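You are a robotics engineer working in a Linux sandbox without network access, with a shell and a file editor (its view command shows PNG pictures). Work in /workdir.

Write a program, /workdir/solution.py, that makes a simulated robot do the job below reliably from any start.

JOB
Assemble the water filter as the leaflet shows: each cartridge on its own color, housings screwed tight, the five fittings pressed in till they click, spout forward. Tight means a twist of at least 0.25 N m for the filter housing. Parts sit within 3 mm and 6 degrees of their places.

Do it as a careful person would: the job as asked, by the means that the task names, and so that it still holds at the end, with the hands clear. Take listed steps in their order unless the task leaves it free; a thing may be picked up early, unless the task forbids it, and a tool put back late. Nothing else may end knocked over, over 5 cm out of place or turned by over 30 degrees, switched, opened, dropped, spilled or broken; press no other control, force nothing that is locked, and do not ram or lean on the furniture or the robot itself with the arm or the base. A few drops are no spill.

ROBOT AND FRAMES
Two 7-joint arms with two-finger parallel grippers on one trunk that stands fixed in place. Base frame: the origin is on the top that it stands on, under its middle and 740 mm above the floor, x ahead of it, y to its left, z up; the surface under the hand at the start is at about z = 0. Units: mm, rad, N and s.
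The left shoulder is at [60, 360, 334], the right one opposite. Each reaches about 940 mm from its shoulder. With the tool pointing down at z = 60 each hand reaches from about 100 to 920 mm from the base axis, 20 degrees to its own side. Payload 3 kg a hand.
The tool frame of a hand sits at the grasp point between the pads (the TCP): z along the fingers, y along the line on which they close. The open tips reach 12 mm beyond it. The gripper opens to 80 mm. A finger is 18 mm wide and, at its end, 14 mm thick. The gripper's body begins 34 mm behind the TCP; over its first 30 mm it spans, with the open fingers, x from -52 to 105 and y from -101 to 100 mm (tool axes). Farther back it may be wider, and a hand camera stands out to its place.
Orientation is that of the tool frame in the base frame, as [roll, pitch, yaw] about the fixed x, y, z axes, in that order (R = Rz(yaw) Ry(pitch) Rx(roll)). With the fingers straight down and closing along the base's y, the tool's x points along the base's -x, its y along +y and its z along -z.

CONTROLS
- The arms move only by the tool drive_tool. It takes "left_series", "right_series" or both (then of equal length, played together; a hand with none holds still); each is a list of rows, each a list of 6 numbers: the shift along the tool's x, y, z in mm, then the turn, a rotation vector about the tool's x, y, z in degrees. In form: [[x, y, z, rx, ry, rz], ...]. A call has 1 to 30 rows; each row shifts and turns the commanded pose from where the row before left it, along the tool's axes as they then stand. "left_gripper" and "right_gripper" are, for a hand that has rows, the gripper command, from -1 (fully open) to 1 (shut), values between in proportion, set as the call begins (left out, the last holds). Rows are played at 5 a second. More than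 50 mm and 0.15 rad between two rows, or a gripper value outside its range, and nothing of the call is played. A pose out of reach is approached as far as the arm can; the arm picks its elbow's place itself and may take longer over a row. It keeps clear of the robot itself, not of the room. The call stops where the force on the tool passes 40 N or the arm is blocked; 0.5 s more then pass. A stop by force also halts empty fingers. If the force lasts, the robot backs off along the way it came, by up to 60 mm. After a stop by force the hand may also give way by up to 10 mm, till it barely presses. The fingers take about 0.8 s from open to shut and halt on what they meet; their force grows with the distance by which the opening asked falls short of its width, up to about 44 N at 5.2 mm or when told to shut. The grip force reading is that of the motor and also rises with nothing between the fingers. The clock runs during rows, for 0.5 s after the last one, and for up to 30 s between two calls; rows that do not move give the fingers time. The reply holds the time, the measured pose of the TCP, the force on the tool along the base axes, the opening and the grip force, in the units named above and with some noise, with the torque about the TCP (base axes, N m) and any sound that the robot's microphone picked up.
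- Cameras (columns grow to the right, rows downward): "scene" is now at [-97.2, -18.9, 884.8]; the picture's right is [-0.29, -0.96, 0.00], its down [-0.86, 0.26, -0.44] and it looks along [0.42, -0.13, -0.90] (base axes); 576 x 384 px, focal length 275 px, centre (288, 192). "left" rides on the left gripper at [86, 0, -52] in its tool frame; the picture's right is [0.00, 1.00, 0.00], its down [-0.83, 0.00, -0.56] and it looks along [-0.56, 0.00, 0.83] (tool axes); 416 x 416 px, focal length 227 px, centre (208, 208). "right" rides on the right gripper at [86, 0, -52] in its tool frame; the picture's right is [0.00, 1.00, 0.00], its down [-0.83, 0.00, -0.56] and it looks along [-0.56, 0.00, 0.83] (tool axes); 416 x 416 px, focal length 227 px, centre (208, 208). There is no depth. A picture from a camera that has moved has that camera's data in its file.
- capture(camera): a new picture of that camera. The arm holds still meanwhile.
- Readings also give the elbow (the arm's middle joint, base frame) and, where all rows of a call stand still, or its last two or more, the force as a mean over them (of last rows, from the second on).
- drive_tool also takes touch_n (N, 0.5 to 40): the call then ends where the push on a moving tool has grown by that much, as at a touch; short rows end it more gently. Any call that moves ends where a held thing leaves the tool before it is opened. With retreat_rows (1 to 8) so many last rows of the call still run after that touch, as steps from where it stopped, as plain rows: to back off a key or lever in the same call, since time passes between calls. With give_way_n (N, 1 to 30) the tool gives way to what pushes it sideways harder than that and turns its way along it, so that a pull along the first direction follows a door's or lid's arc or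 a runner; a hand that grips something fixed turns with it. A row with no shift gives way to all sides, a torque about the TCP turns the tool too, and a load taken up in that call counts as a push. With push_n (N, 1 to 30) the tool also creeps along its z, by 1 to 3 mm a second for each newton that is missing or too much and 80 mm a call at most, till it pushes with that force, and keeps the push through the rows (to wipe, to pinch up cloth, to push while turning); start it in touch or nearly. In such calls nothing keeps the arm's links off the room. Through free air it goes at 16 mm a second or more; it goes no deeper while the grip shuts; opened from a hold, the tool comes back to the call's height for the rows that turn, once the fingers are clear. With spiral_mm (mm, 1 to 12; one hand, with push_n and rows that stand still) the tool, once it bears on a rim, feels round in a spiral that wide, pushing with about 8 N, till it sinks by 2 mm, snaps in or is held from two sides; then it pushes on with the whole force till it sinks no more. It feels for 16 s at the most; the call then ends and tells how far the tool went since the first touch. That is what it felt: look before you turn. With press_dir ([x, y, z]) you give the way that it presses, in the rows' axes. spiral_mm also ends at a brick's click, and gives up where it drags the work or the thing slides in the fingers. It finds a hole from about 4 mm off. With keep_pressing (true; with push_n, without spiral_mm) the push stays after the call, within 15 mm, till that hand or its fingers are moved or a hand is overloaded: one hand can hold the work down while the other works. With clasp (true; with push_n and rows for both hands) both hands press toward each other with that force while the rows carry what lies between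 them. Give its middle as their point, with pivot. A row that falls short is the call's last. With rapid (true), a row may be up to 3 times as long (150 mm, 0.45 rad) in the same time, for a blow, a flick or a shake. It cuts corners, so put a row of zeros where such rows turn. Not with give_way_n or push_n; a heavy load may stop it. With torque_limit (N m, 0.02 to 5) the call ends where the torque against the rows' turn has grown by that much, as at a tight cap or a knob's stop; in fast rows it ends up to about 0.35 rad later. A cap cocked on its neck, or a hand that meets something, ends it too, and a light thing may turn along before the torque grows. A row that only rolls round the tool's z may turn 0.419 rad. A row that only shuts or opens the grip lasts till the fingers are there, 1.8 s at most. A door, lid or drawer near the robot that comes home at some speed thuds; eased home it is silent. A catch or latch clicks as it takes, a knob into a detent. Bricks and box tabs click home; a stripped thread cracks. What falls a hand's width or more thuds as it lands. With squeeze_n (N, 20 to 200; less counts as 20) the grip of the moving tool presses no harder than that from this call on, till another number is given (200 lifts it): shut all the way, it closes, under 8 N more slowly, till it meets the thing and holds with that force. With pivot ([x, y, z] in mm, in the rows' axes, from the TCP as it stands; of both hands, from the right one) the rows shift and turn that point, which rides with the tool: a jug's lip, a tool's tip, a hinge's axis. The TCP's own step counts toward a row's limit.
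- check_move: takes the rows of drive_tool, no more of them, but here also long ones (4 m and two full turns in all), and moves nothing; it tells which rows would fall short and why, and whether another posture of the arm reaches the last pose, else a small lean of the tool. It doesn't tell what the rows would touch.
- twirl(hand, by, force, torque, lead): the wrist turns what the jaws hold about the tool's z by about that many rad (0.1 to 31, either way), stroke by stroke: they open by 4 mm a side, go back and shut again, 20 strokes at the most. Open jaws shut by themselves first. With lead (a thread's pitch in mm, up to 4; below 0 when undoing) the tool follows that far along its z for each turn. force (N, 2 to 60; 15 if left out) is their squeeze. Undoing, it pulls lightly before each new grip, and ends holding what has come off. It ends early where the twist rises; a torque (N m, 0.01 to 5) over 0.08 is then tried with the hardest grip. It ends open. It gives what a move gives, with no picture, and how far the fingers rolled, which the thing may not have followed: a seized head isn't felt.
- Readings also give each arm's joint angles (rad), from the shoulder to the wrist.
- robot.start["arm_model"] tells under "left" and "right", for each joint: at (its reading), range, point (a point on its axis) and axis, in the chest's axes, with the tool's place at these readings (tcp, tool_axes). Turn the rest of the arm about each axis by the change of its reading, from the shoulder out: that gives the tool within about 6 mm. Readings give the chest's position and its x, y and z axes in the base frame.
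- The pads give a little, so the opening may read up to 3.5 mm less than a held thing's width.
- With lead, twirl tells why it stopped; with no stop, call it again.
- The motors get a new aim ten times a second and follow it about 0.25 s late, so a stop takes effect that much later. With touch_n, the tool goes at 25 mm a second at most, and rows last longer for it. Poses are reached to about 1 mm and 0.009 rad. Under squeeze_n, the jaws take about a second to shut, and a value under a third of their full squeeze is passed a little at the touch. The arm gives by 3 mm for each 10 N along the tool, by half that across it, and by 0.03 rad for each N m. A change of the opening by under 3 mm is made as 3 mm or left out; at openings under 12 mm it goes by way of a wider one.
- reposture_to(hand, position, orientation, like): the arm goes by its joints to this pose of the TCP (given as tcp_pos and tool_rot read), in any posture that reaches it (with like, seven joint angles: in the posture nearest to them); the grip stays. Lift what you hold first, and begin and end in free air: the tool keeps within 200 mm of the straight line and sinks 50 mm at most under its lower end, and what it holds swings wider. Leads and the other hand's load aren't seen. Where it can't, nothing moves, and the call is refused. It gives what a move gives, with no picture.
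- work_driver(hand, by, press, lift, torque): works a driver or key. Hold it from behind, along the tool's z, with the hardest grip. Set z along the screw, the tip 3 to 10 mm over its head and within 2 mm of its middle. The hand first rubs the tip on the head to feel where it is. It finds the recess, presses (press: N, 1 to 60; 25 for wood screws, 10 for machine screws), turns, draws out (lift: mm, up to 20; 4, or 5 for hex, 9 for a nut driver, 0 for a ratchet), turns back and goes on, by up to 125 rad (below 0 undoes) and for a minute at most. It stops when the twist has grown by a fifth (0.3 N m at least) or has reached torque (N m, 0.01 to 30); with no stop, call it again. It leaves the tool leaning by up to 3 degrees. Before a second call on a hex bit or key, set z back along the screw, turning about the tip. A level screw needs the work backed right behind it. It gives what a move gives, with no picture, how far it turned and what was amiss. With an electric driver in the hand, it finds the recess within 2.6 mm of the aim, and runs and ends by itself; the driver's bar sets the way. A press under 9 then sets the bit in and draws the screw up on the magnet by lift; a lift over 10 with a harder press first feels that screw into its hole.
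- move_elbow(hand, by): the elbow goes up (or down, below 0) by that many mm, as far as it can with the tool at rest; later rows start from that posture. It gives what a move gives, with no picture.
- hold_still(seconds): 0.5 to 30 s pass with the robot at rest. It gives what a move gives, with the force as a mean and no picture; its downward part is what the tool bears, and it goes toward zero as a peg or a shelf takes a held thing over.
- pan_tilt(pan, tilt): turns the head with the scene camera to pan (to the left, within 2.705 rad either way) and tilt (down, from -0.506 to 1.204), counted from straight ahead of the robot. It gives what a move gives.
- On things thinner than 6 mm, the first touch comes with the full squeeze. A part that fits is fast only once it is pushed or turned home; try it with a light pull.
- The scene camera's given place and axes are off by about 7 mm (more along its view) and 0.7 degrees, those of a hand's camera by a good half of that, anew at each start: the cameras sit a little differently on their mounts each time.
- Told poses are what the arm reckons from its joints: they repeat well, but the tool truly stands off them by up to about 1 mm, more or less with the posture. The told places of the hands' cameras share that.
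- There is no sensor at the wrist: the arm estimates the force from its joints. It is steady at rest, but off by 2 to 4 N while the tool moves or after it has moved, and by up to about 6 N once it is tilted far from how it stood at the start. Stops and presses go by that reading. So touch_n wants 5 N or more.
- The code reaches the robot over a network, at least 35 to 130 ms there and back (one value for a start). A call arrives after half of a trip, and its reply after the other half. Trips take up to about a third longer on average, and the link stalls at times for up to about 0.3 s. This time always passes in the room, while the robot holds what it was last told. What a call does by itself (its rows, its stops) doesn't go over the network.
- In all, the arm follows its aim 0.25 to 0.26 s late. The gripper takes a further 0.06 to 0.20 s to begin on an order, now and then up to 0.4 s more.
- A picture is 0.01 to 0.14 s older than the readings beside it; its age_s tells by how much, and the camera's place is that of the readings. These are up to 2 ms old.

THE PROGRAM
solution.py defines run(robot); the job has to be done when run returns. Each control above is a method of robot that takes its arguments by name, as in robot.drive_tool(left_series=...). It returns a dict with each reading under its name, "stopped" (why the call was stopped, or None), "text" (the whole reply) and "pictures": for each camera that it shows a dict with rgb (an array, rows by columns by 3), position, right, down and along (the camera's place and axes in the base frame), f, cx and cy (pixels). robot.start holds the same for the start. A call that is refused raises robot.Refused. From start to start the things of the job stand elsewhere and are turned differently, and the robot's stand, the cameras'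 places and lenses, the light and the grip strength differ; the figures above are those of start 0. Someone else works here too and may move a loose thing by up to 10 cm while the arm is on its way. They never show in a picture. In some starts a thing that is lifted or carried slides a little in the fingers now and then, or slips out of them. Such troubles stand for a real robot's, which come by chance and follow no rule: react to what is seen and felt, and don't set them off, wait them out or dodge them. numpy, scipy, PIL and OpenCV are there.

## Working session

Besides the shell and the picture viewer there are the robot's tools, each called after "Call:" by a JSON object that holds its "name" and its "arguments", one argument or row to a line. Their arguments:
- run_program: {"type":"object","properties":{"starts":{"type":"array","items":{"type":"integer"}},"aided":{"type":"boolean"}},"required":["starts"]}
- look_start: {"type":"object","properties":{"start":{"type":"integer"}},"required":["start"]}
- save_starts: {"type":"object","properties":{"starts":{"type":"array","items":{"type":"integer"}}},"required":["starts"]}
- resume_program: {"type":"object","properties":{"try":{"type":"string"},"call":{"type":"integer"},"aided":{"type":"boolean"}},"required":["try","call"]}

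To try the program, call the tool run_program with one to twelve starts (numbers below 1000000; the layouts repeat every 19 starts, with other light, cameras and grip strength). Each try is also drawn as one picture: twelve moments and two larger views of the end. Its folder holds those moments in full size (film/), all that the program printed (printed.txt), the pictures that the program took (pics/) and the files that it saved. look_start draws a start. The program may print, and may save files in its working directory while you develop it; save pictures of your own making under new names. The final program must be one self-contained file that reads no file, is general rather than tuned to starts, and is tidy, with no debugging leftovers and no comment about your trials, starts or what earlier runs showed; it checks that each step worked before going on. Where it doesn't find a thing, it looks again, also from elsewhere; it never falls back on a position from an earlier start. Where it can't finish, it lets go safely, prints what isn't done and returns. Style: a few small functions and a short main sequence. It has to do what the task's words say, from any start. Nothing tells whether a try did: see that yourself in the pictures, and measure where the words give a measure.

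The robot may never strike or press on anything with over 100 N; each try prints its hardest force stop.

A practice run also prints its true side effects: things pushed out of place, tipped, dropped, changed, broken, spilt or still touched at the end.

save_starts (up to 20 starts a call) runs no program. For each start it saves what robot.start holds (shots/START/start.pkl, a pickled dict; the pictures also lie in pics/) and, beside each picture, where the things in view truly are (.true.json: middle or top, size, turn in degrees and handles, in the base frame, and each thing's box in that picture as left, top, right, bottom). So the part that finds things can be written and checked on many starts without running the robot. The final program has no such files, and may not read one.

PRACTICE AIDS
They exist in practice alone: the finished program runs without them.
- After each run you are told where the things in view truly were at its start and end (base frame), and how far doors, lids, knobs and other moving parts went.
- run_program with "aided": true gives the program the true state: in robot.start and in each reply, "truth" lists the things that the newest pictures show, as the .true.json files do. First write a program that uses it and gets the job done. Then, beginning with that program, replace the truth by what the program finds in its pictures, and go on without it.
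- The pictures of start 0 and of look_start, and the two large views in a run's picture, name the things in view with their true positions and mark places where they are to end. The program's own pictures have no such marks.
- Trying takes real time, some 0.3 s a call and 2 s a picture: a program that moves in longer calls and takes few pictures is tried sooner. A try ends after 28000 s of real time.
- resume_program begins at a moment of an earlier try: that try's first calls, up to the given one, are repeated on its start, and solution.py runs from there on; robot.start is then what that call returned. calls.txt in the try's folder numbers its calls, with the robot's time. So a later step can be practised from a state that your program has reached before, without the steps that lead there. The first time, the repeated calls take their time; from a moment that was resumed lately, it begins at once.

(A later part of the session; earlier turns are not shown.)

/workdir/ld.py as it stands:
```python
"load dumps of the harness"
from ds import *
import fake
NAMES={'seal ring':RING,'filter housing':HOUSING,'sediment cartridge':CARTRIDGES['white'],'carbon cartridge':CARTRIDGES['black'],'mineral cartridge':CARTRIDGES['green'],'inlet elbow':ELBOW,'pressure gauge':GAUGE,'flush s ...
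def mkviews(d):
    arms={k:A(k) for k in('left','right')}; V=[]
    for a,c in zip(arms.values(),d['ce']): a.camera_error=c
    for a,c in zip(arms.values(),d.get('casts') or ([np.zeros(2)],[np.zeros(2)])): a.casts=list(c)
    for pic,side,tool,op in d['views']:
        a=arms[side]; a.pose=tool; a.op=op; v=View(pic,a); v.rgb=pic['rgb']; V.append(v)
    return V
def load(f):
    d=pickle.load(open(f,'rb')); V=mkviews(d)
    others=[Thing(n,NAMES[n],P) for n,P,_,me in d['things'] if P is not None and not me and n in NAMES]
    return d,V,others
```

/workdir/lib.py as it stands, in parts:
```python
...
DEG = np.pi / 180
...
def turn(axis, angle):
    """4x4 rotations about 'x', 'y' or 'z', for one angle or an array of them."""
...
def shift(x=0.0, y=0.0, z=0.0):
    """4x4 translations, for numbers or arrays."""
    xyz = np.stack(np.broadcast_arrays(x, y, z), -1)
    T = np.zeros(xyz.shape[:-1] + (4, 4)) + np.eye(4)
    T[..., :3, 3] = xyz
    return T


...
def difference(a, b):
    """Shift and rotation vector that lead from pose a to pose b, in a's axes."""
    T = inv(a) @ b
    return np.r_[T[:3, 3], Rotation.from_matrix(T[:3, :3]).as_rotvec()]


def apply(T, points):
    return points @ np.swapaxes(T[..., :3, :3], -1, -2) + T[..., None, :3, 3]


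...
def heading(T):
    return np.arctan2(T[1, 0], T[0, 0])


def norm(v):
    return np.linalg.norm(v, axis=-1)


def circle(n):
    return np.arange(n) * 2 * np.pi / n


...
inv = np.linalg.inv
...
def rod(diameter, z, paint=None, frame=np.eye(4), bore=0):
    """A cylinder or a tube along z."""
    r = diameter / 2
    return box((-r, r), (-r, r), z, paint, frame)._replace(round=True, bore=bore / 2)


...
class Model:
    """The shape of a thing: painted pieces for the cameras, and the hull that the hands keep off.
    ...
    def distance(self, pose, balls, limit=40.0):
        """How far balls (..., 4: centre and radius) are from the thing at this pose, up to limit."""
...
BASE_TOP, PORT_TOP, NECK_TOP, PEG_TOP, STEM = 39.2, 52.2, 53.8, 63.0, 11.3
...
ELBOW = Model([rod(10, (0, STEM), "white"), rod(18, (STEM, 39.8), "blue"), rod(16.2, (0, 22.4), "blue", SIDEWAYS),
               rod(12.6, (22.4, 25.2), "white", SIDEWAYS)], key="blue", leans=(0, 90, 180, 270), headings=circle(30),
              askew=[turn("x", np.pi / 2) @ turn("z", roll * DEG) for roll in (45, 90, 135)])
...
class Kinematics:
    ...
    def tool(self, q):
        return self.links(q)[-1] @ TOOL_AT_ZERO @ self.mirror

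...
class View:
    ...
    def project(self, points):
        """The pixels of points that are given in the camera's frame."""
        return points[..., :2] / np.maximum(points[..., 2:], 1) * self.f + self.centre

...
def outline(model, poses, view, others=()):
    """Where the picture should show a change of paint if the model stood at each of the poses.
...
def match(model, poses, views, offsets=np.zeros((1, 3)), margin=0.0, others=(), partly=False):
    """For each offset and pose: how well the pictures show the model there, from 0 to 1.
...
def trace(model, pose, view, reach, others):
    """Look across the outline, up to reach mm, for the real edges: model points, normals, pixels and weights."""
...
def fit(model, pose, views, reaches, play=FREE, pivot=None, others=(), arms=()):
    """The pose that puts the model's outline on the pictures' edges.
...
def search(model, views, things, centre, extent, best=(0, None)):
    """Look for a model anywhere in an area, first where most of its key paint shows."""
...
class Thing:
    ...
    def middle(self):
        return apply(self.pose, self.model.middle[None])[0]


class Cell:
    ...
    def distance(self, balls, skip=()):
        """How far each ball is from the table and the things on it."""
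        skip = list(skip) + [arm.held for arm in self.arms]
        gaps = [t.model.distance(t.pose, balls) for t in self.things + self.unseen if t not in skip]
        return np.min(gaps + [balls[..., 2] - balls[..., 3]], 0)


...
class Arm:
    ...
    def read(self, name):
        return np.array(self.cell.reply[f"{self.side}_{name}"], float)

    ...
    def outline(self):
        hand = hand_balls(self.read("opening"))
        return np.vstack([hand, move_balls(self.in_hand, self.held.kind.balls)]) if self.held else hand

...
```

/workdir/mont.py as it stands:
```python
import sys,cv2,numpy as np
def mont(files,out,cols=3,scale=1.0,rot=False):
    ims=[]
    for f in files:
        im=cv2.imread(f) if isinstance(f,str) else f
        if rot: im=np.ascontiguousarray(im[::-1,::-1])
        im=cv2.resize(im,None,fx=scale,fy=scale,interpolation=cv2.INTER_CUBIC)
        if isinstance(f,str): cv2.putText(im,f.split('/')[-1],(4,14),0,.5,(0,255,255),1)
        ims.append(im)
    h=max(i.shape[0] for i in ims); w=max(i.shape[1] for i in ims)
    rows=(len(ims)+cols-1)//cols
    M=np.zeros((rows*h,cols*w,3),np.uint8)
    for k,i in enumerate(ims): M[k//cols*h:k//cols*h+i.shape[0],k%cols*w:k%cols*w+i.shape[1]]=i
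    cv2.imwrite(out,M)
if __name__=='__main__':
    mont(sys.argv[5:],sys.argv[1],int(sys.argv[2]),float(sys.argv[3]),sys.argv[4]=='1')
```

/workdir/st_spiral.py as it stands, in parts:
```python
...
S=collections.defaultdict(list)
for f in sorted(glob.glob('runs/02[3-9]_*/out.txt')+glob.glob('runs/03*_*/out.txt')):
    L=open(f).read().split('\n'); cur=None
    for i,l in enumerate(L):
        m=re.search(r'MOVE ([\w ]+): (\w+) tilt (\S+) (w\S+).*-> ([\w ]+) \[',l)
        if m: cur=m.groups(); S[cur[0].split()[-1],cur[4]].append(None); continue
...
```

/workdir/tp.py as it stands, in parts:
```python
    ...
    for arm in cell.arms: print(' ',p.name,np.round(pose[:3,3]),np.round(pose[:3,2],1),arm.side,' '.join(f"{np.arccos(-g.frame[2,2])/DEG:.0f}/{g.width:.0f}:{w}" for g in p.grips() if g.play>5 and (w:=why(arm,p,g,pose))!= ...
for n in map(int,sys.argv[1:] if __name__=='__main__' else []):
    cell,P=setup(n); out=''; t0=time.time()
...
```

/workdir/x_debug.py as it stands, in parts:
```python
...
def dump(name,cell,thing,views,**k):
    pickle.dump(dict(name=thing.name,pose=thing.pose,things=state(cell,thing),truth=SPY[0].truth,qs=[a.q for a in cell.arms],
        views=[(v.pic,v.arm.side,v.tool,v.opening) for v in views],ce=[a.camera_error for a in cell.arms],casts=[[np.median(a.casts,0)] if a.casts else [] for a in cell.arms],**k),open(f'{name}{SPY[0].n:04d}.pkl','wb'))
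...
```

View /workdir/v/m.jpg

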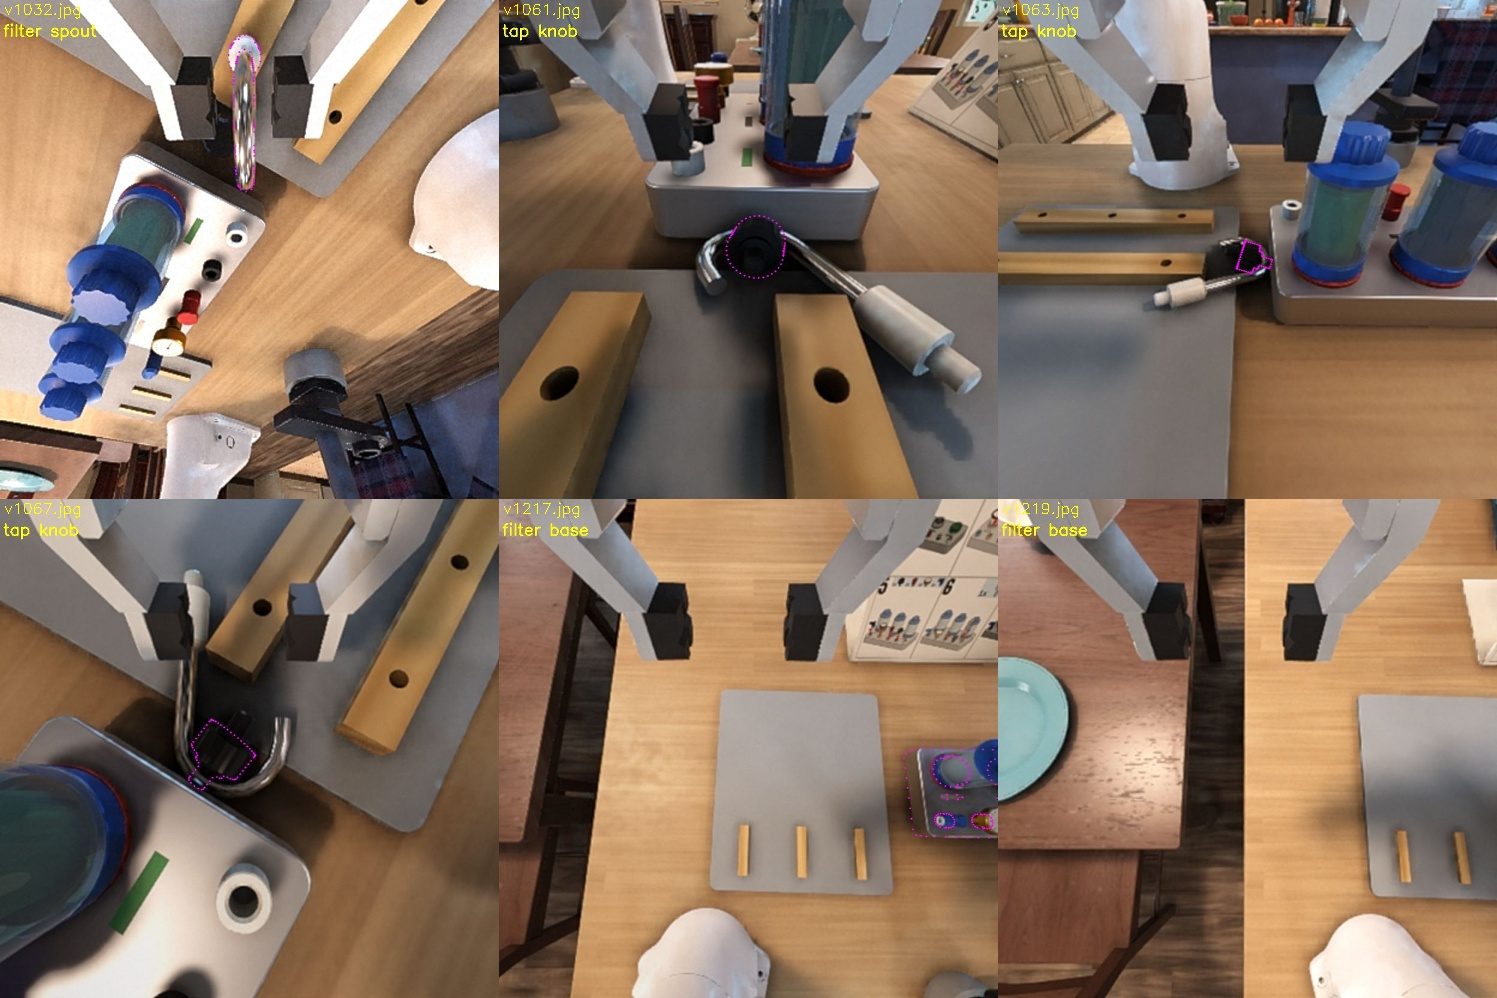

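```bash
cd /workdir && cat pl.py; cat > th.py <<'E'
"in-hand pose test on dumps"
from ld import *
import glob,re,sys
np.set_printoptions(precision=1,suppress=True,linewidth=200)
def cases():
    for f in sorted(glob.glob('runs/02[3-9]_*/out.txt')):
        L=open(f).read().split('\n'); cur=None
        for i,l in enumerate(L):
            m=re.search(r'MOVE ([\w ]+): (\w+) tilt (\S+) (w\S+)',l)
            if m: cur=m.groups()
            m=re.search(r'#(\d+) refit (filter base|peg board)',l)
            p=m and f.replace('out.txt','r%04d.pkl'%int(m.group(1)))
            if m and cur and cur[0]!='seal ring' and __import__('os').path.exists(p):
                nxt=[]
                for x in L[i+1:i+7]:
                    if ' see ' in x or 'refit' in x: break
                    nxt.append(x)
                t=' '.join(nxt); w=re.search(r'went: \[(.*?)\]([^#]*)',t); lo=re.search(r'lowered (\S+) \[(.*?)\]',t)
                if not lo: continue
                off=np.array(lo.group(2).split(),float); ok=True
                if w: v=np.array(eval(w.group(1))); off=off+v[:2]; ok=('sank' in w.group(2) or 'snap' in w.group(2) or cur[0]=='filter housing')
                yield p,cur,off,ok
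def est(model,P,view,play,reaches=(4,2,1)):
    return fit(model,P,[view],reaches,play,view.tool)
if __name__=='__main__':
    C=[]
    for p,cur,off,ok in cases():
        d=pickle.load(open(p,'rb')); tool=d['views'][0][2]; n=cur[0]
        c=[P for nn,P,*_ in d['things'] if nn==n and P is not None]
        P=min(c,key=lambda P:NAMES[n].distance(P,np.r_[tool[:3,3],0][None])[0])
        m=apply(P,NAMES[n].middle[None])[0]; T=[t for t in d['truth'] if t['name']==n]; t=min(T,key=lambda t:norm(m-t['centre'])) if T else None
        C.append((p,cur,off,ok,P,t,{k:d[k] for k in('views','ce','casts') if k in d}))
    pickle.dump(C,open('v/hand.pkl','wb')); print(len(C))
E
export OMP_NUM_THREADS=1; python3 th.py; cat > th2.py <<'E'
from th import *
import collections
C=pickle.load(open('v/hand.pkl','rb'))
plays={'xz':(3,.5,3,.02,.02,.15),'xz+ry':(3,.5,3,.02,.08,.15),'x':(3,.5,.7,.02,.02,.15)}
R=collections.defaultdict(list)
for p,cur,off,ok,P,t,d in C:
    v=mkviews(d)[0]; M=NAMES[cur[0]]; n=cur[0].split()[-1]
    for k,play in plays.items():
        Q=est(M,P,v,play); s0,s1=(match(M,X[None],[v],partly=True)[0,0] for X in(P,Q))
        low=min((0,M.high[2]),key=lambda z:apply(P,np.array([[0,0,z]]))[0,2]); tip=np.array([[0,0,low]])
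        dt=(apply(Q,tip)-apply(P,tip))[0]
        dy=0 if M.round or t is None else (t['yaw']+90+90*(n=='elbow')-heading(P)/DEG+180)%360-180
        R[n,k].append((p,cur,off,ok,dt,s0,s1,dy,((heading(Q)-heading(P))/DEG+180)%360-180))
pickle.dump(dict(R),open('v/hand_r.pkl','wb'))
for (n,k),r in sorted(R.items()):
    g=[x for x in r if x[3]]; a=np.array([x[2] for x in g]); b=np.array([x[2]+x[4][:2] for x in g]); h=np.array([x[2]+x[4][:2]/2 for x in g])
    f=lambda a:'%.1f/%.1f/%.1f'%(np.sqrt((a**2).sum(1).mean()),np.percentile(norm(a),90),norm(a).max())
    print(n,k,len(g),'before',f(a),'after',f(b),'half',f(h),'score %.2f>%.2f min %.2f'%(np.mean([x[5] for x in r]),np.mean([x[6] for x in r]),min(x[6] for x in r)),
      '' if n not in('elbow','spout') else 'yaw rms %.1f -> %.1f max %.1f'%(np.std([x[7] for x in r]),np.sqrt(np.mean([(x[7]-x[8])**2 for x in r])),max(abs(x[7]-x[8]) for x in r)))
E
timeout 570 python3 th2.py
```

```text
"planner from a dump"
from tp import *
def restore(path,n=0):
    d=pickle.load(open(path,'rb')); cell=Cell(fake.Fake(lib,n)); steps=leaflet_steps(); parts=sum(steps,[]); cell.unseen=[]
    F={t.name:t for t in [cell.base,cell.peg_board,Thing('rib board',RIB_BOARD),Thing('leaflet',LEAFLET)]}; cell.all+=[F[t[0]] for t in d['things'] if t[0] in F]+parts; me=None
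    for t,(n,P,(done,fast),it) in zip(cell.all,[t for t in d['things'] if t[0]!='unseen things']):
        assert t.name==n,(t.name,n); t.pose=P; t.fast=bool(fast); t.done=bool(done)
        if it: me=t
    for a,q in zip(cell.arms,d['qs']): cell.robot.q[a.side]=q
    cell.reply=cell.robot.rep()
    return cell,parts,me
def show(m):
    a,b,stop=m; G=a.grip.frame
    print(a.arm.side,'tilt %.0f w%.0f/%.0f cost %.1f,%.1f,%.1f'%(np.arccos(-G[2,2])/DEG*np.sign(G[2,0]+1e-6),a.grip.width,a.grip.play,a.grip.cost,a.cost,b.cost),stop.fixture and stop.fixture.name,stop.pose[:3,3].round(),'lean %.0f hd %.0f'%(lean(stop.pose)/DEG,heading(stop.pose)/DEG))
278
cartridge x 64 before 1.7/3.4/5.6 after 1.1/1.7/2.8 half 1.0/1.7/2.8 score 0.44>0.61 min 0.32 
cartridge xz 64 before 1.7/3.4/5.6 after 1.2/1.8/3.9 half 1.1/1.7/4.3 score 0.44>0.60 min 0.10 
cartridge xz+ry 64 before 1.7/3.4/5.6 after 1.3/1.8/4.7 half 1.1/1.7/4.6 score 0.44>0.60 min 0.17 
elbow x 47 before 2.1/3.4/4.3 after 2.7/4.1/5.3 half 1.9/2.9/4.8 score 0.24>0.70 min 0.41 yaw rms 2.2 -> 1.9 max 6.5
elbow xz 47 before 2.1/3.4/4.3 after 2.7/3.9/5.4 half 1.9/2.7/4.8 score 0.24>0.70 min 0.40 yaw rms 2.2 -> 1.9 max 6.5
elbow xz+ry 47 before 2.1/3.4/4.3 after 2.9/4.2/5.4 half 2.0/2.9/4.9 score 0.24>0.69 min 0.39 yaw rms 2.2 -> 2.0 max 6.1
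gauge x 21 before 2.2/3.4/5.1 after 2.0/2.2/6.5 half 1.8/2.3/5.2 score 0.27>0.73 min 0.42 
gauge xz 21 before 2.2/3.4/5.1 after 2.1/2.4/6.7 half 1.9/2.3/5.3 score 0.27>0.74 min 0.43 
gauge xz+ry 21 before 2.2/3.4/5.1 after 2.7/4.7/7.3 half 2.2/4.6/5.3 score 0.27>0.73 min 0.38 
housing x 66 before 1.7/2.7/4.2 after 2.2/3.3/6.0 half 1.6/2.7/5.1 score 0.37>0.54 min 0.42 
housing xz 66 before 1.7/2.7/4.2 after 2.2/3.3/6.0 half 1.6/2.8/5.0 score 0.37>0.54 min 0.41 
housing xz+ry 66 before 1.7/2.7/4.2 after 2.2/3.3/6.0 half 1.6/2.8/5.0 score 0.37>0.54 min 0.41 
knob x 22 before 2.9/4.1/8.5 after 4.1/6.2/12.0 half 3.1/3.6/10.2 score 0.29>0.53 min 0.23 
knob xz 22 before 2.9/4.1/8.5 after 3.9/5.8/12.0 half 3.0/3.5/10.2 score 0.29>0.55 min 0.32 
knob xz+ry 22 before 2.9/4.1/8.5 after 4.1/5.4/11.9 half 3.1/3.9/10.2 score 0.29>0.55 min 0.25 
spout x 26 before 1.1/2.0/3.2 after 3.0/3.4/12.0 half 1.7/2.2/6.7 score 0.46>0.54 min 0.34 yaw rms 1.4 -> 1.8 max 4.4
spout xz 26 before 1.1/2.0/3.2 after 3.0/3.2/12.0 half 1.8/2.3/6.7 score 0.46>0.55 min 0.34 yaw rms 1.4 -> 2.0 max 5.4
spout xz+ry 26 before 1.1/2.0/3.2 after 3.4/5.4/12.0 half 1.9/2.4/6.5 score 0.46>0.55 min 0.35 yaw rms 1.4 -> 2.0 max 5.4
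stopper x 23 before 1.7/2.5/3.5 after 2.1/2.6/6.0 half 1.6/2.2/4.5 score 0.32>0.72 min 0.37 
stopper xz 23 before 1.7/2.5/3.5 after 2.2/2.5/6.9 half 1.6/2.4/4.9 score 0.32>0.72 min 0.38 
stopper xz+ry 23 before 1.7/2.5/3.5 after 2.0/3.3/3.9 half 1.4/2.4/3.2 score 0.32>0.71 min 0.36 
```

```bash
cd /workdir && python3 - <<'E'
import pickle,numpy as np
np.set_printoptions(precision=1,suppress=True,linewidth=200)
R=pickle.load(open('v/hand_r.pkl','rb'))
for p,cur,off,ok,dt,s0,s1,dy,e in R['elbow','xz']:
    if cur[2]!='60': print(p[5:],cur[1:],'off',off,'dt',dt,'%.2f true %.1f est %.1f'%(s1,dy,e))
for p,cur,off,ok,dt,s0,s1,dy,e in R['knob','xz']:
    print(p[5:],cur[1:],'off',off,'dt',dt,'%.2f'%s1)
E
```

```text
023_start21/r0615.pkl ('right', '-10', 'w34/10') off [ 0.2 -1.9] dt [1.  2.  0.7] 0.71 true 0.1 est 6.6
023_start22/r0649.pkl ('right', '-10', 'w34/10') off [0.5 0.7] dt [ 2.3 -0.1  1. ] 0.73 true -1.1 est -0.1
023_start24/r0715.pkl ('right', '-10', 'w34/10') off [-0.2 -1.3] dt [ 2.6  2.  -0.7] 0.68 true -0.1 est 1.8
023_start29/r0618.pkl ('left', '-45', 'w34/10') off [-0.6  0.3] dt [ 2.2 -3.4  2.8] 0.56 true 2.0 est 4.3
023_start29/r0656.pkl ('right', '-10', 'w34/10') off [ 1.6 -1. ] dt [ 1.   0.4 -2.3] 0.64 true -0.0 est 3.5
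023_start31/r0725.pkl ('right', '-10', 'w34/10') off [-0.   0.3] dt [ 2.5 -0.2 -0. ] 0.69 true -1.8 est 0.2
023_start32/r0589.pkl ('right', '-45', 'w34/10') off [ 2.8 -0.1] dt [-0.2  0.4 -4.1] 0.40 true 0.2 est 2.3
023_start32/r0630.pkl ('right', '45', 'w34/10') off [-1.9 -0.3] dt [ 1.4  0.3 -1.6] 0.76 true 0.1 est 0.2
023_start33/r0622.pkl ('right', '-45', 'w34/10') off [ 0.7 -1.5] dt [-0.4  1.3  0.7] 0.54 true 2.4 est 8.9
023_start33/r0676.pkl ('right', '32', 'w34/10') off [2.7 0. ] dt [-5.1  0.  -1.8] 0.60 true -2.8 est -2.0
023_start35/r0714.pkl ('left', '-10', 'w34/10') off [-0.6  0.4] dt [ 4.6 -0.5 -2.5] 0.68 true -0.1 est 1.0
023_start36/r0725.pkl ('right', '45', 'w34/10') off [0.  2.4] dt [-4.3 -1.2 -0.4] 0.79 true -3.0 est -3.2
023_start36/r0776.pkl ('right', '45', 'w18/10') off [ 1.6 -0.1] dt [-0.6 -0.4 -1.4] 0.47 true 1.7 est 2.6
023_start37/r0690.pkl ('right', '32', 'w34/10') off [-0.6  1.8] dt [-0.8 -2.2 -2.6] 0.47 true 0.2 est 1.5
026_start38/r0654.pkl ('right', '-10', 'w34/10') off [ 2.2 -1.4] dt [ 2.8  1.2 -1.1] 0.68 true 9.3 est 10.6
026_start39/r0846.pkl ('right', '-10', 'w34/10') off [-0.5  0.9] dt [ 3.4 -0.5  1.2] 0.74 true -0.1 est -1.1
026_start42/r0573.pkl ('right', '45', 'w34/10') off [-2.4  1.7] dt [ 1.9 -1.8 -0.7] 0.89 true 1.6 est 1.7
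026_start44/r1045.pkl ('right', '-10', 'w34/10') off [-0.5  0.8] dt [ 3.8 -1.4  0.1] 0.70 true -0.0 est 1.2
026_start45/r0611.pkl ('right', '-10', 'w34/10') off [0.4 0.1] dt [2.1 0.2 0.1] 0.60 true -0.1 est 1.7
026_start46/r0568.pkl ('left', '0', 'w34/10') off [-7.   3.4] dt [ 1.6  2.6 -1.6] 0.65 true 2.2 est 1.2
026_start46/r1019.pkl ('right', '-10', 'w34/10') off [-1.2  1.8] dt [ 3.5 -2.3  0.3] 0.62 true -2.9 est 0.6
026_start47/r0684.pkl ('right', '-10', 'w34/10') off [2.8 2. ] dt [ 1.3 -1.1 -0.5] 0.56 true 3.4 est 2.4
026_start49/r0502.pkl ('left', '20', 'w34/10') off [ 0.7 -0.4] dt [-2.1  2.3 -1.6] 0.78 true -4.8 est -5.1
026_start49/r0539.pkl ('right', '32', 'w34/10') off [-1.4  3.1] dt [ 0.3 -3.4 -1.7] 0.68 true 0.3 est 1.6
026_start53/r0816.pkl ('right', '-10', 'w34/10') off [ 0.5 -0.5] dt [3.2 0.5 1.8] 0.74 true 0.9 est 5.1
026_start54/r0756.pkl ('left', '-10', 'w34/10') off [-0.9  0.1] dt [ 4.1 -0.3 -3.5] 0.68 true -0.1 est 1.8
026_start55/r0579.pkl ('left', '-10', 'w34/10') off [-0.8  0. ] dt [ 4.6 -0.1 -2.1] 0.73 true 2.1 est 4.6
026_start56/r0602.pkl ('right', '32', 'w34/10') off [-0.1  2.5] dt [-1.3 -2.  -0.9] 0.52 true -0.0 est 1.9
023_start21/r0826.pkl ('right', '45', 'w29/10') off [ 0.9 -0.1] dt [-1.1 -0.1 -0.6] 0.60
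023_start22/r0794.pkl ('right', '60', 'w29/10') off [-0.4  1.2] dt [-4.4  2.4 -1.7] 0.58
023_start24/r0887.pkl ('right', '45', 'w29/10') off [ 0.7 -1.4] dt [ 1.4 -0.4 -0.3] 0.51
023_start29/r0833.pkl ('right', '45', 'w29/10') off [ 4.2 -0.1] dt [-4.1 -0.2 -1.6] 0.53
023_start31/r0938.pkl ('right', '32', 'w29/10') off [-2.4 -0.3] dt [ 2.  -0.5 -1. ] 0.49
023_start32/r0831.pkl ('right', '32', 'w29/10') off [-1.7 -1.4] dt [ 1.5  1.3 -1.7] 0.52
023_start33/r0878.pkl ('left', '60', 'w29/10') off [ 0.5 -0.6] dt [ 2.4 -2.  -0.8] 0.62
023_start35/r0924.pkl ('right', '-10', 'w29/10') off [-0.8 -0.1] dt [1.8 1.7 0.7] 0.59
023_start36/r0993.pkl ('left', '60', 'w29/10') off [-0.6 -0.1] dt [ 0.6  0.2 -0.3] 0.59
023_start37/r0887.pkl ('left', '32', 'w29/10') off [-0.1 -0.2] dt [-1.5  2.5 -1.8] 0.46
026_start38/r0977.pkl ('right', '60', 'w29/10') off [ 4.7 -5.1] dt [-5.1  0.4  4.2] 0.32
026_start38/r1014.pkl ('left', '-10', 'w29/10') off [0.6 0.7] dt [ 4.4 -1.8 -2.8] 0.68
026_start39/r0693.pkl ('right', '45', 'w29/10') off [-3.3 -1.6] dt [1.7 1.2 0.5] 0.63
026_start42/r0746.pkl ('left', '32', 'w29/10') off [0.4 0.7] dt [-1.  -0.7 -2.9] 0.50
026_start44/r0949.pkl ('left', '-45', 'w29/10') off [ 0.1 -0.5] dt [-0.4  1.2  1.3] 0.57
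026_start45/r0775.pkl ('right', '32', 'w29/10') off [ 1.4 -0.6] dt [-3.4  0.7 -2.6] 0.46
026_start46/r0903.pkl ('right', '32', 'w29/10') off [-0.9  1.2] dt [-0.8 -2.  -2.2] 0.42
026_start47/r0869.pkl ('right', '45', 'w29/10') off [-2.8 -8. ] dt [-2.3 -2.9 -3.3] 0.50
026_start49/r0697.pkl ('right', '-20', 'w29/10') off [-0.3  1.5] dt [ 6.2 -1.3 -2.8] 0.58
026_start54/r0938.pkl ('right', '-20', 'w29/10') off [-0.6 -1.8] dt [ 5.3 -0.3  0.5] 0.66
026_start55/r0848.pkl ('right', '60', 'w29/10') off [-0.5 -0.3] dt [ 0.5  0.3 -0.3] 0.61
026_start56/r0828.pkl ('left', '60', 'w29/10') off [ 0.3 -0.7] dt [-0.3  1.4 -1.5] 0.70
```

```bash
cd /workdir && export OMP_NUM_THREADS=1 && cat > th3.py <<'E'
from th import *
from mont import mont
C=pickle.load(open('v/hand.pkl','rb')); ims=[]
for p,cur,off,ok,P,t,d in C:
    if any(k in p for k in sys.argv[1:]):
        v=mkviews(d)[0]; M=NAMES[cur[0]]; Q=est(M,P,v,(3,.5,3,.02,.02,.15)); k=5
        c=v.project(apply(inv(v.camera)@P,M.middle[None]))[0].astype(int); x0,y0=c-60
        im=cv2.resize(v.rgb[y0:y0+120,x0:x0+120,::-1],None,fx=k,fy=k,interpolation=cv2.INTER_CUBIC)
        l=outline(M,Q[None],v); uv=v.project(apply(inv(v.camera)@Q,l.points[0]))[l.weight[0]>0]
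        for q in (uv-(x0,y0)+.5)*k-.5: cv2.circle(im,tuple(int(x) for x in q*8),12,(255,0,255),-1,cv2.LINE_AA,3)
        for q in (trace(M,Q,v,1,())[2]-(x0,y0)+.5)*k-.5: cv2.circle(im,tuple(int(x) for x in q*8),12,(0,255,0),-1,cv2.LINE_AA,3)
        ims.append(np.ascontiguousarray(im[::-1,::-1]))
mont(ims,'v/m.jpg',3,.85)
E
python3 th3.py 21/r0615 38/r0654 53/r0816 39/r0846 44/r1045 42/r0573
```

```text
(no output)
```

View /workdir/v/m.jpg

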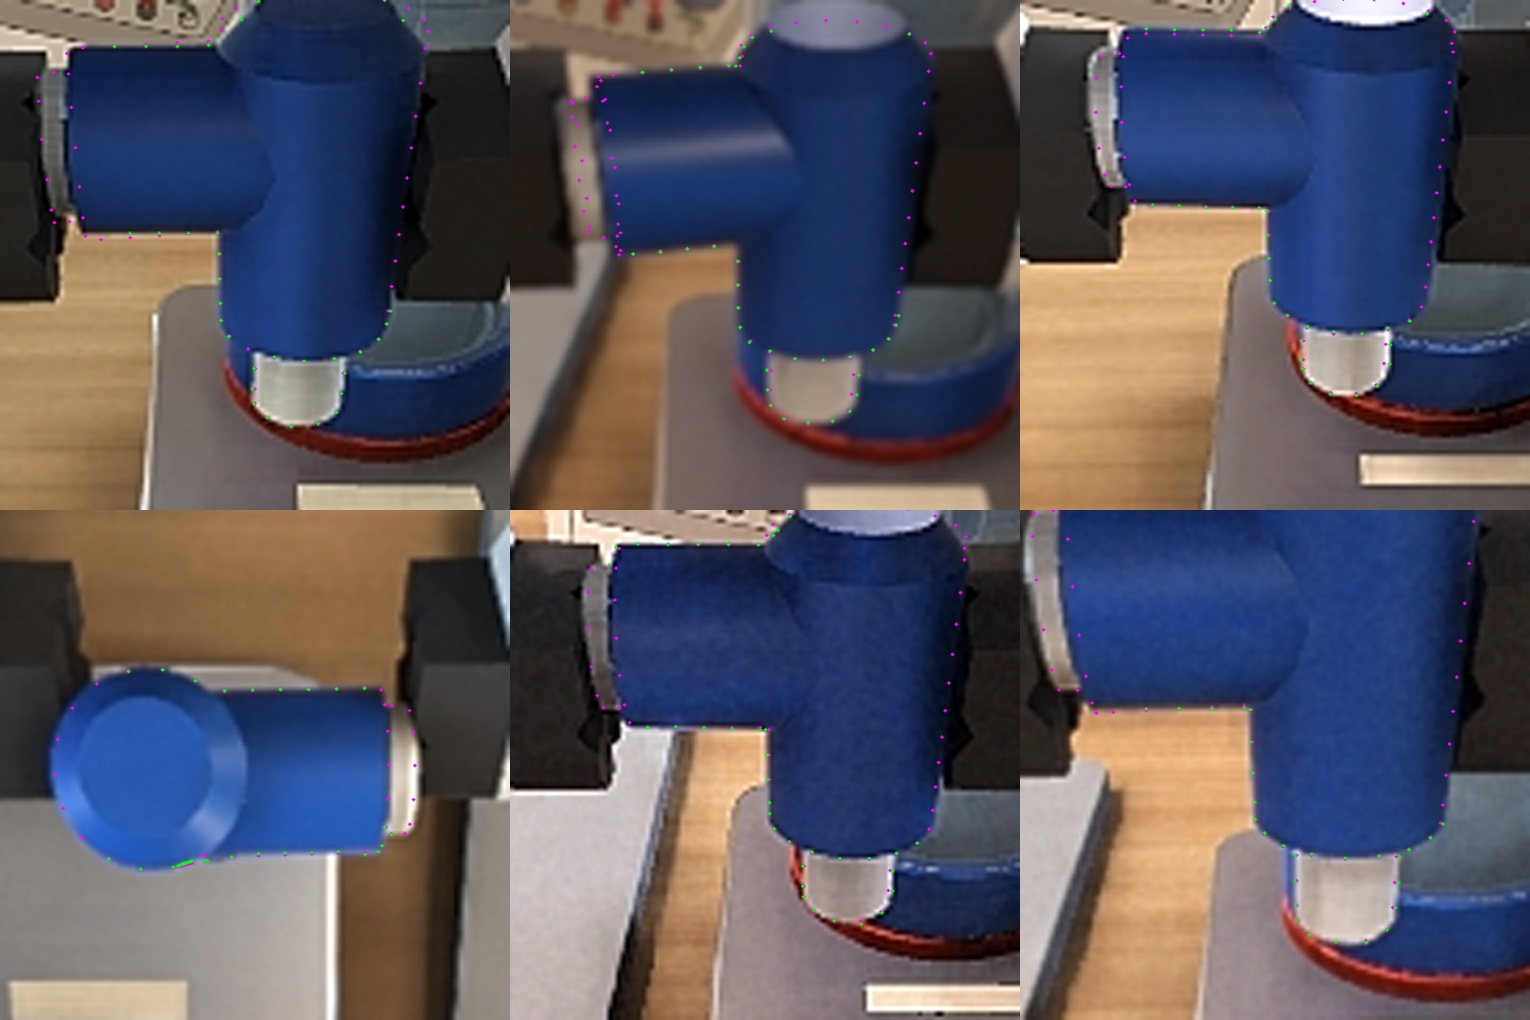

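```bash
cd /workdir && export OMP_NUM_THREADS=1 && cat > th4.py <<'E'
from th import *
C=pickle.load(open('v/hand.pkl','rb')); C=[c for c in C if c[1][0]=='inlet elbow' and c[1][2]!='60' and c[5]]
def elbow(a,b,top,side=16.2,zc=30.5,dens=1):
    S=shift(z=zc)@turn('y',np.pi/2)
    m=Model([rod(10,(0,STEM),'white'),rod(18,(STEM,a),'blue')]+([rod(b,(a,top),'blue')] if b else [])+[rod(side,(0,22.4),'blue',S),rod(12.6,(22.4,25.2),'white',S)],key='blue',headings=circle(30))
    m.spacing/=dens
    return m
V=[mkviews(c[6])[0] for c in C]
for name,M in(('old',ELBOW),('37/12.5',elbow(37,12.5,39.8)),('38/14',elbow(38,14,39.8)),('37.5',elbow(37.5,0,0)),('37/12.5 d2',elbow(37,12.5,39.8,dens=2)),('37/12.5 15.8',elbow(37,12.5,39.8,15.8,dens=2)),('37/12.5 z30',elbow(37,12.5,39.8,16,30,dens=2)),('37/12.5 z31',elbow(37,12.5,39.8,16,31,dens=2))):
  for play in((3,3,3,.02,.02,.15),(3,3,0,0,0,.15)):
    E=[];S=[]
    for (p,cur,off,ok,P,t,d),v in zip(C,V):
        Q=fit(M,P,[v],(4,2,1),play); S.append(match(M,Q[None],[v],partly=True)[0,0])
        E.append((heading(Q)/DEG-(t['yaw']+180)+180)%360-180)
    E=np.array(E); print(name,play,'mean %.1f sd %.1f max %.1f score %.2f'%(E.mean(),E.std(),abs(E).max(),np.mean(S)))
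E
python3 th4.py
```

```text
old (3, 3, 3, 0.02, 0.02, 0.15) mean 2.2 sd 2.5 max 9.8 score 0.66
old (3, 3, 0, 0, 0, 0.15) mean 1.9 sd 4.6 max 10.1 score 0.55
37/12.5 (3, 3, 3, 0.02, 0.02, 0.15) mean 2.8 sd 5.9 max 20.4 score 0.66
37/12.5 (3, 3, 0, 0, 0, 0.15) mean 2.6 sd 5.9 max 17.2 score 0.58
38/14 (3, 3, 3, 0.02, 0.02, 0.15) mean 2.5 sd 4.9 max 16.6 score 0.66
38/14 (3, 3, 0, 0, 0, 0.15) mean 3.1 sd 6.1 max 19.7 score 0.58
37.5 (3, 3, 3, 0.02, 0.02, 0.15) mean 2.9 sd 5.2 max 19.4 score 0.68
37.5 (3, 3, 0, 0, 0, 0.15) mean 2.6 sd 5.3 max 12.6 score 0.59
37/12.5 d2 (3, 3, 3, 0.02, 0.02, 0.15) mean 2.5 sd 5.7 max 21.0 score 0.66
37/12.5 d2 (3, 3, 0, 0, 0, 0.15) mean 2.5 sd 5.7 max 16.6 score 0.57
37/12.5 15.8 (3, 3, 3, 0.02, 0.02, 0.15) mean 3.4 sd 5.3 max 19.0 score 0.67
37/12.5 15.8 (3, 3, 0, 0, 0, 0.15) mean 3.1 sd 5.6 max 15.7 score 0.62
37/12.5 z30 (3, 3, 3, 0.02, 0.02, 0.15) mean 2.0 sd 4.7 max 16.4 score 0.67
37/12.5 z30 (3, 3, 0, 0, 0, 0.15) mean 0.5 sd 4.5 max 10.4 score 0.62
37/12.5 z31 (3, 3, 3, 0.02, 0.02, 0.15) mean 4.1 sd 6.2 max 23.0 score 0.67
37/12.5 z31 (3, 3, 0, 0, 0, 0.15) mean 4.8 sd 7.3 max 22.0 score 0.58
```

```bash
cd /workdir && export OMP_NUM_THREADS=1 && cat > th5.py <<'E'
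exec(open('th4.py').read().split('for name,M')[0])
from mont import mont
M=elbow(37.5,12.5,39.8,dens=2); R=[]
for (p,cur,off,ok,P,t,d),v in zip(C,V):
    Q=fit(M,P,[v],(4,2,1),(3,3,3,.02,.02,.15)); e=(heading(Q)/DEG-(t['yaw']+180)+180)%360-180
    Q2=fit(M,Q,[v],(2,1,1),(3,3,3,.02,.02,.15)); e2=(heading(Q2)/DEG-(t['yaw']+180)+180)%360-180
    R.append((abs(e),p,Q,v,P)); print(p[5:],cur[2],'%.1f %.1f'%(e,e2),difference(P,Q)/(1,1,1,DEG,DEG,DEG))
ims=[]
for e,p,Q,v,P in sorted(R,key=lambda r:-r[0])[:6]:
        k=4; c=v.project(apply(inv(v.camera)@Q,M.middle[None]))[0].astype(int); x0,y0=c-64
        im=cv2.resize(v.rgb[y0:y0+128,x0:x0+128,::-1],None,fx=k,fy=k,interpolation=cv2.INTER_CUBIC)
        l=outline(M,Q[None],v); uv=v.project(apply(inv(v.camera)@Q,l.points[0]))[l.weight[0]>0]
        for q in (uv-(x0,y0)+.5)*k-.5: cv2.circle(im,tuple(int(x) for x in q*8),16,(255,0,255),-1,cv2.LINE_AA,3)
        for q in (trace(M,Q,v,1,())[2]-(x0,y0)+.5)*k-.5: cv2.circle(im,tuple(int(x) for x in q*8),16,(0,255,0),-1,cv2.LINE_AA,3)
        ims.append(np.ascontiguousarray(im[::-1,::-1]))
mont(ims,'v/m.jpg',3,.9)
E
python3 th5.py
```

```text
023_start21/r0615.pkl -10 4.1 3.5 [ 1.9 -1.   0.7 -0.5  1.6  4.3]
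023_start22/r0649.pkl -10 1.8 1.5 [-0.2 -0.5  2.5  1.1  0.9  0.7]
023_start24/r0715.pkl -10 0.7 -0.4 [ 1.5 -1.3  0.3  0.3  1.8  0.6]
023_start29/r0618.pkl -45 19.0 19.3 [ 0.2  0.8  2.7  2.2 -0.1 21. ]
023_start29/r0656.pkl -10 2.2 1.8 [ 0.  -0.  -1.5  0.5  2.2  2.2]
023_start31/r0725.pkl -10 0.4 -0.0 [-0.4 -1.8  0.6  0.1  1.2 -1.4]
023_start32/r0589.pkl -45 -6.1 1.3 [-0.6  0.2 -4.  -0.4  0.6 -6. ]
023_start32/r0630.pkl 45 -0.3 -0.3 [ 0.3 -1.4 -1.2 -0.2  0.4 -0.2]
023_start33/r0622.pkl -45 19.0 19.6 [-0.2 -3.6  0.8 -0.3 -0.2 21.4]
023_start33/r0676.pkl 32 -0.6 -0.7 [-0.2  4.4 -0.8  0.1  1.9 -3.4]
023_start35/r0714.pkl -10 0.5 0.1 [-0.7 -3.8 -1.9 -0.   1.   0.4]
023_start36/r0725.pkl 45 0.0 -0.1 [-3.7  1.2 -0.5 -0.7  2.2 -3. ]
023_start36/r0776.pkl 45 -0.2 -0.1 [-0.7  0.5 -1.6 -0.   1.   1.5]
023_start37/r0690.pkl 32 -0.9 -0.9 [-2.2  0.5 -2.4 -1.3  0.6 -0.7]
026_start38/r0654.pkl -10 0.9 0.6 [ 0.9 -1.9 -0.3  0.2  2.3 10.3]
026_start39/r0846.pkl -10 0.0 -0.3 [-0.6 -1.4  2.9  0.1  0.5 -0. ]
026_start42/r0573.pkl 45 0.4 0.2 [-5.  -2.6  1.6  0.6  6.8  2. ]
026_start44/r1045.pkl -10 1.0 1.0 [-1.5 -3.4  0.5  0.1  0.2  1. ]
026_start45/r0611.pkl -10 1.4 0.7 [ 0.1 -1.3  0.7  0.1  0.5  1.3]
026_start46/r0568.pkl 0 -1.0 -0.3 [-0.3  2.1 -0.8  0.9  0.9  1.2]
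026_start46/r1019.pkl -10 1.8 1.6 [-2.5 -3.7  0.   0.3  1.7 -1.1]
026_start47/r0684.pkl -10 -2.1 -1.4 [-1.2 -1.1 -0.3  0.7 -1.6  1.3]
026_start49/r0502.pkl 20 2.3 1.3 [ 0.3 -1.2  0.8 -0.4  0.4 -2.5]
026_start49/r0539.pkl 32 0.0 0.0 [-3.5 -0.6 -1.7 -0.2  1.8  0.4]
026_start53/r0816.pkl -10 2.4 2.6 [ 0.4 -3.   1.9  0.4  1.3  3.4]
026_start54/r0756.pkl -10 -0.6 -0.8 [-0.5 -3.9 -3.4  0.2  1.3 -0.7]
026_start55/r0579.pkl -10 1.5 1.3 [-0.3 -3.9 -1.5 -0.1  0.9  3.5]
026_start56/r0602.pkl 32 -0.6 -0.5 [-2.   0.7 -0.8 -2.   0.6 -0.6]
```

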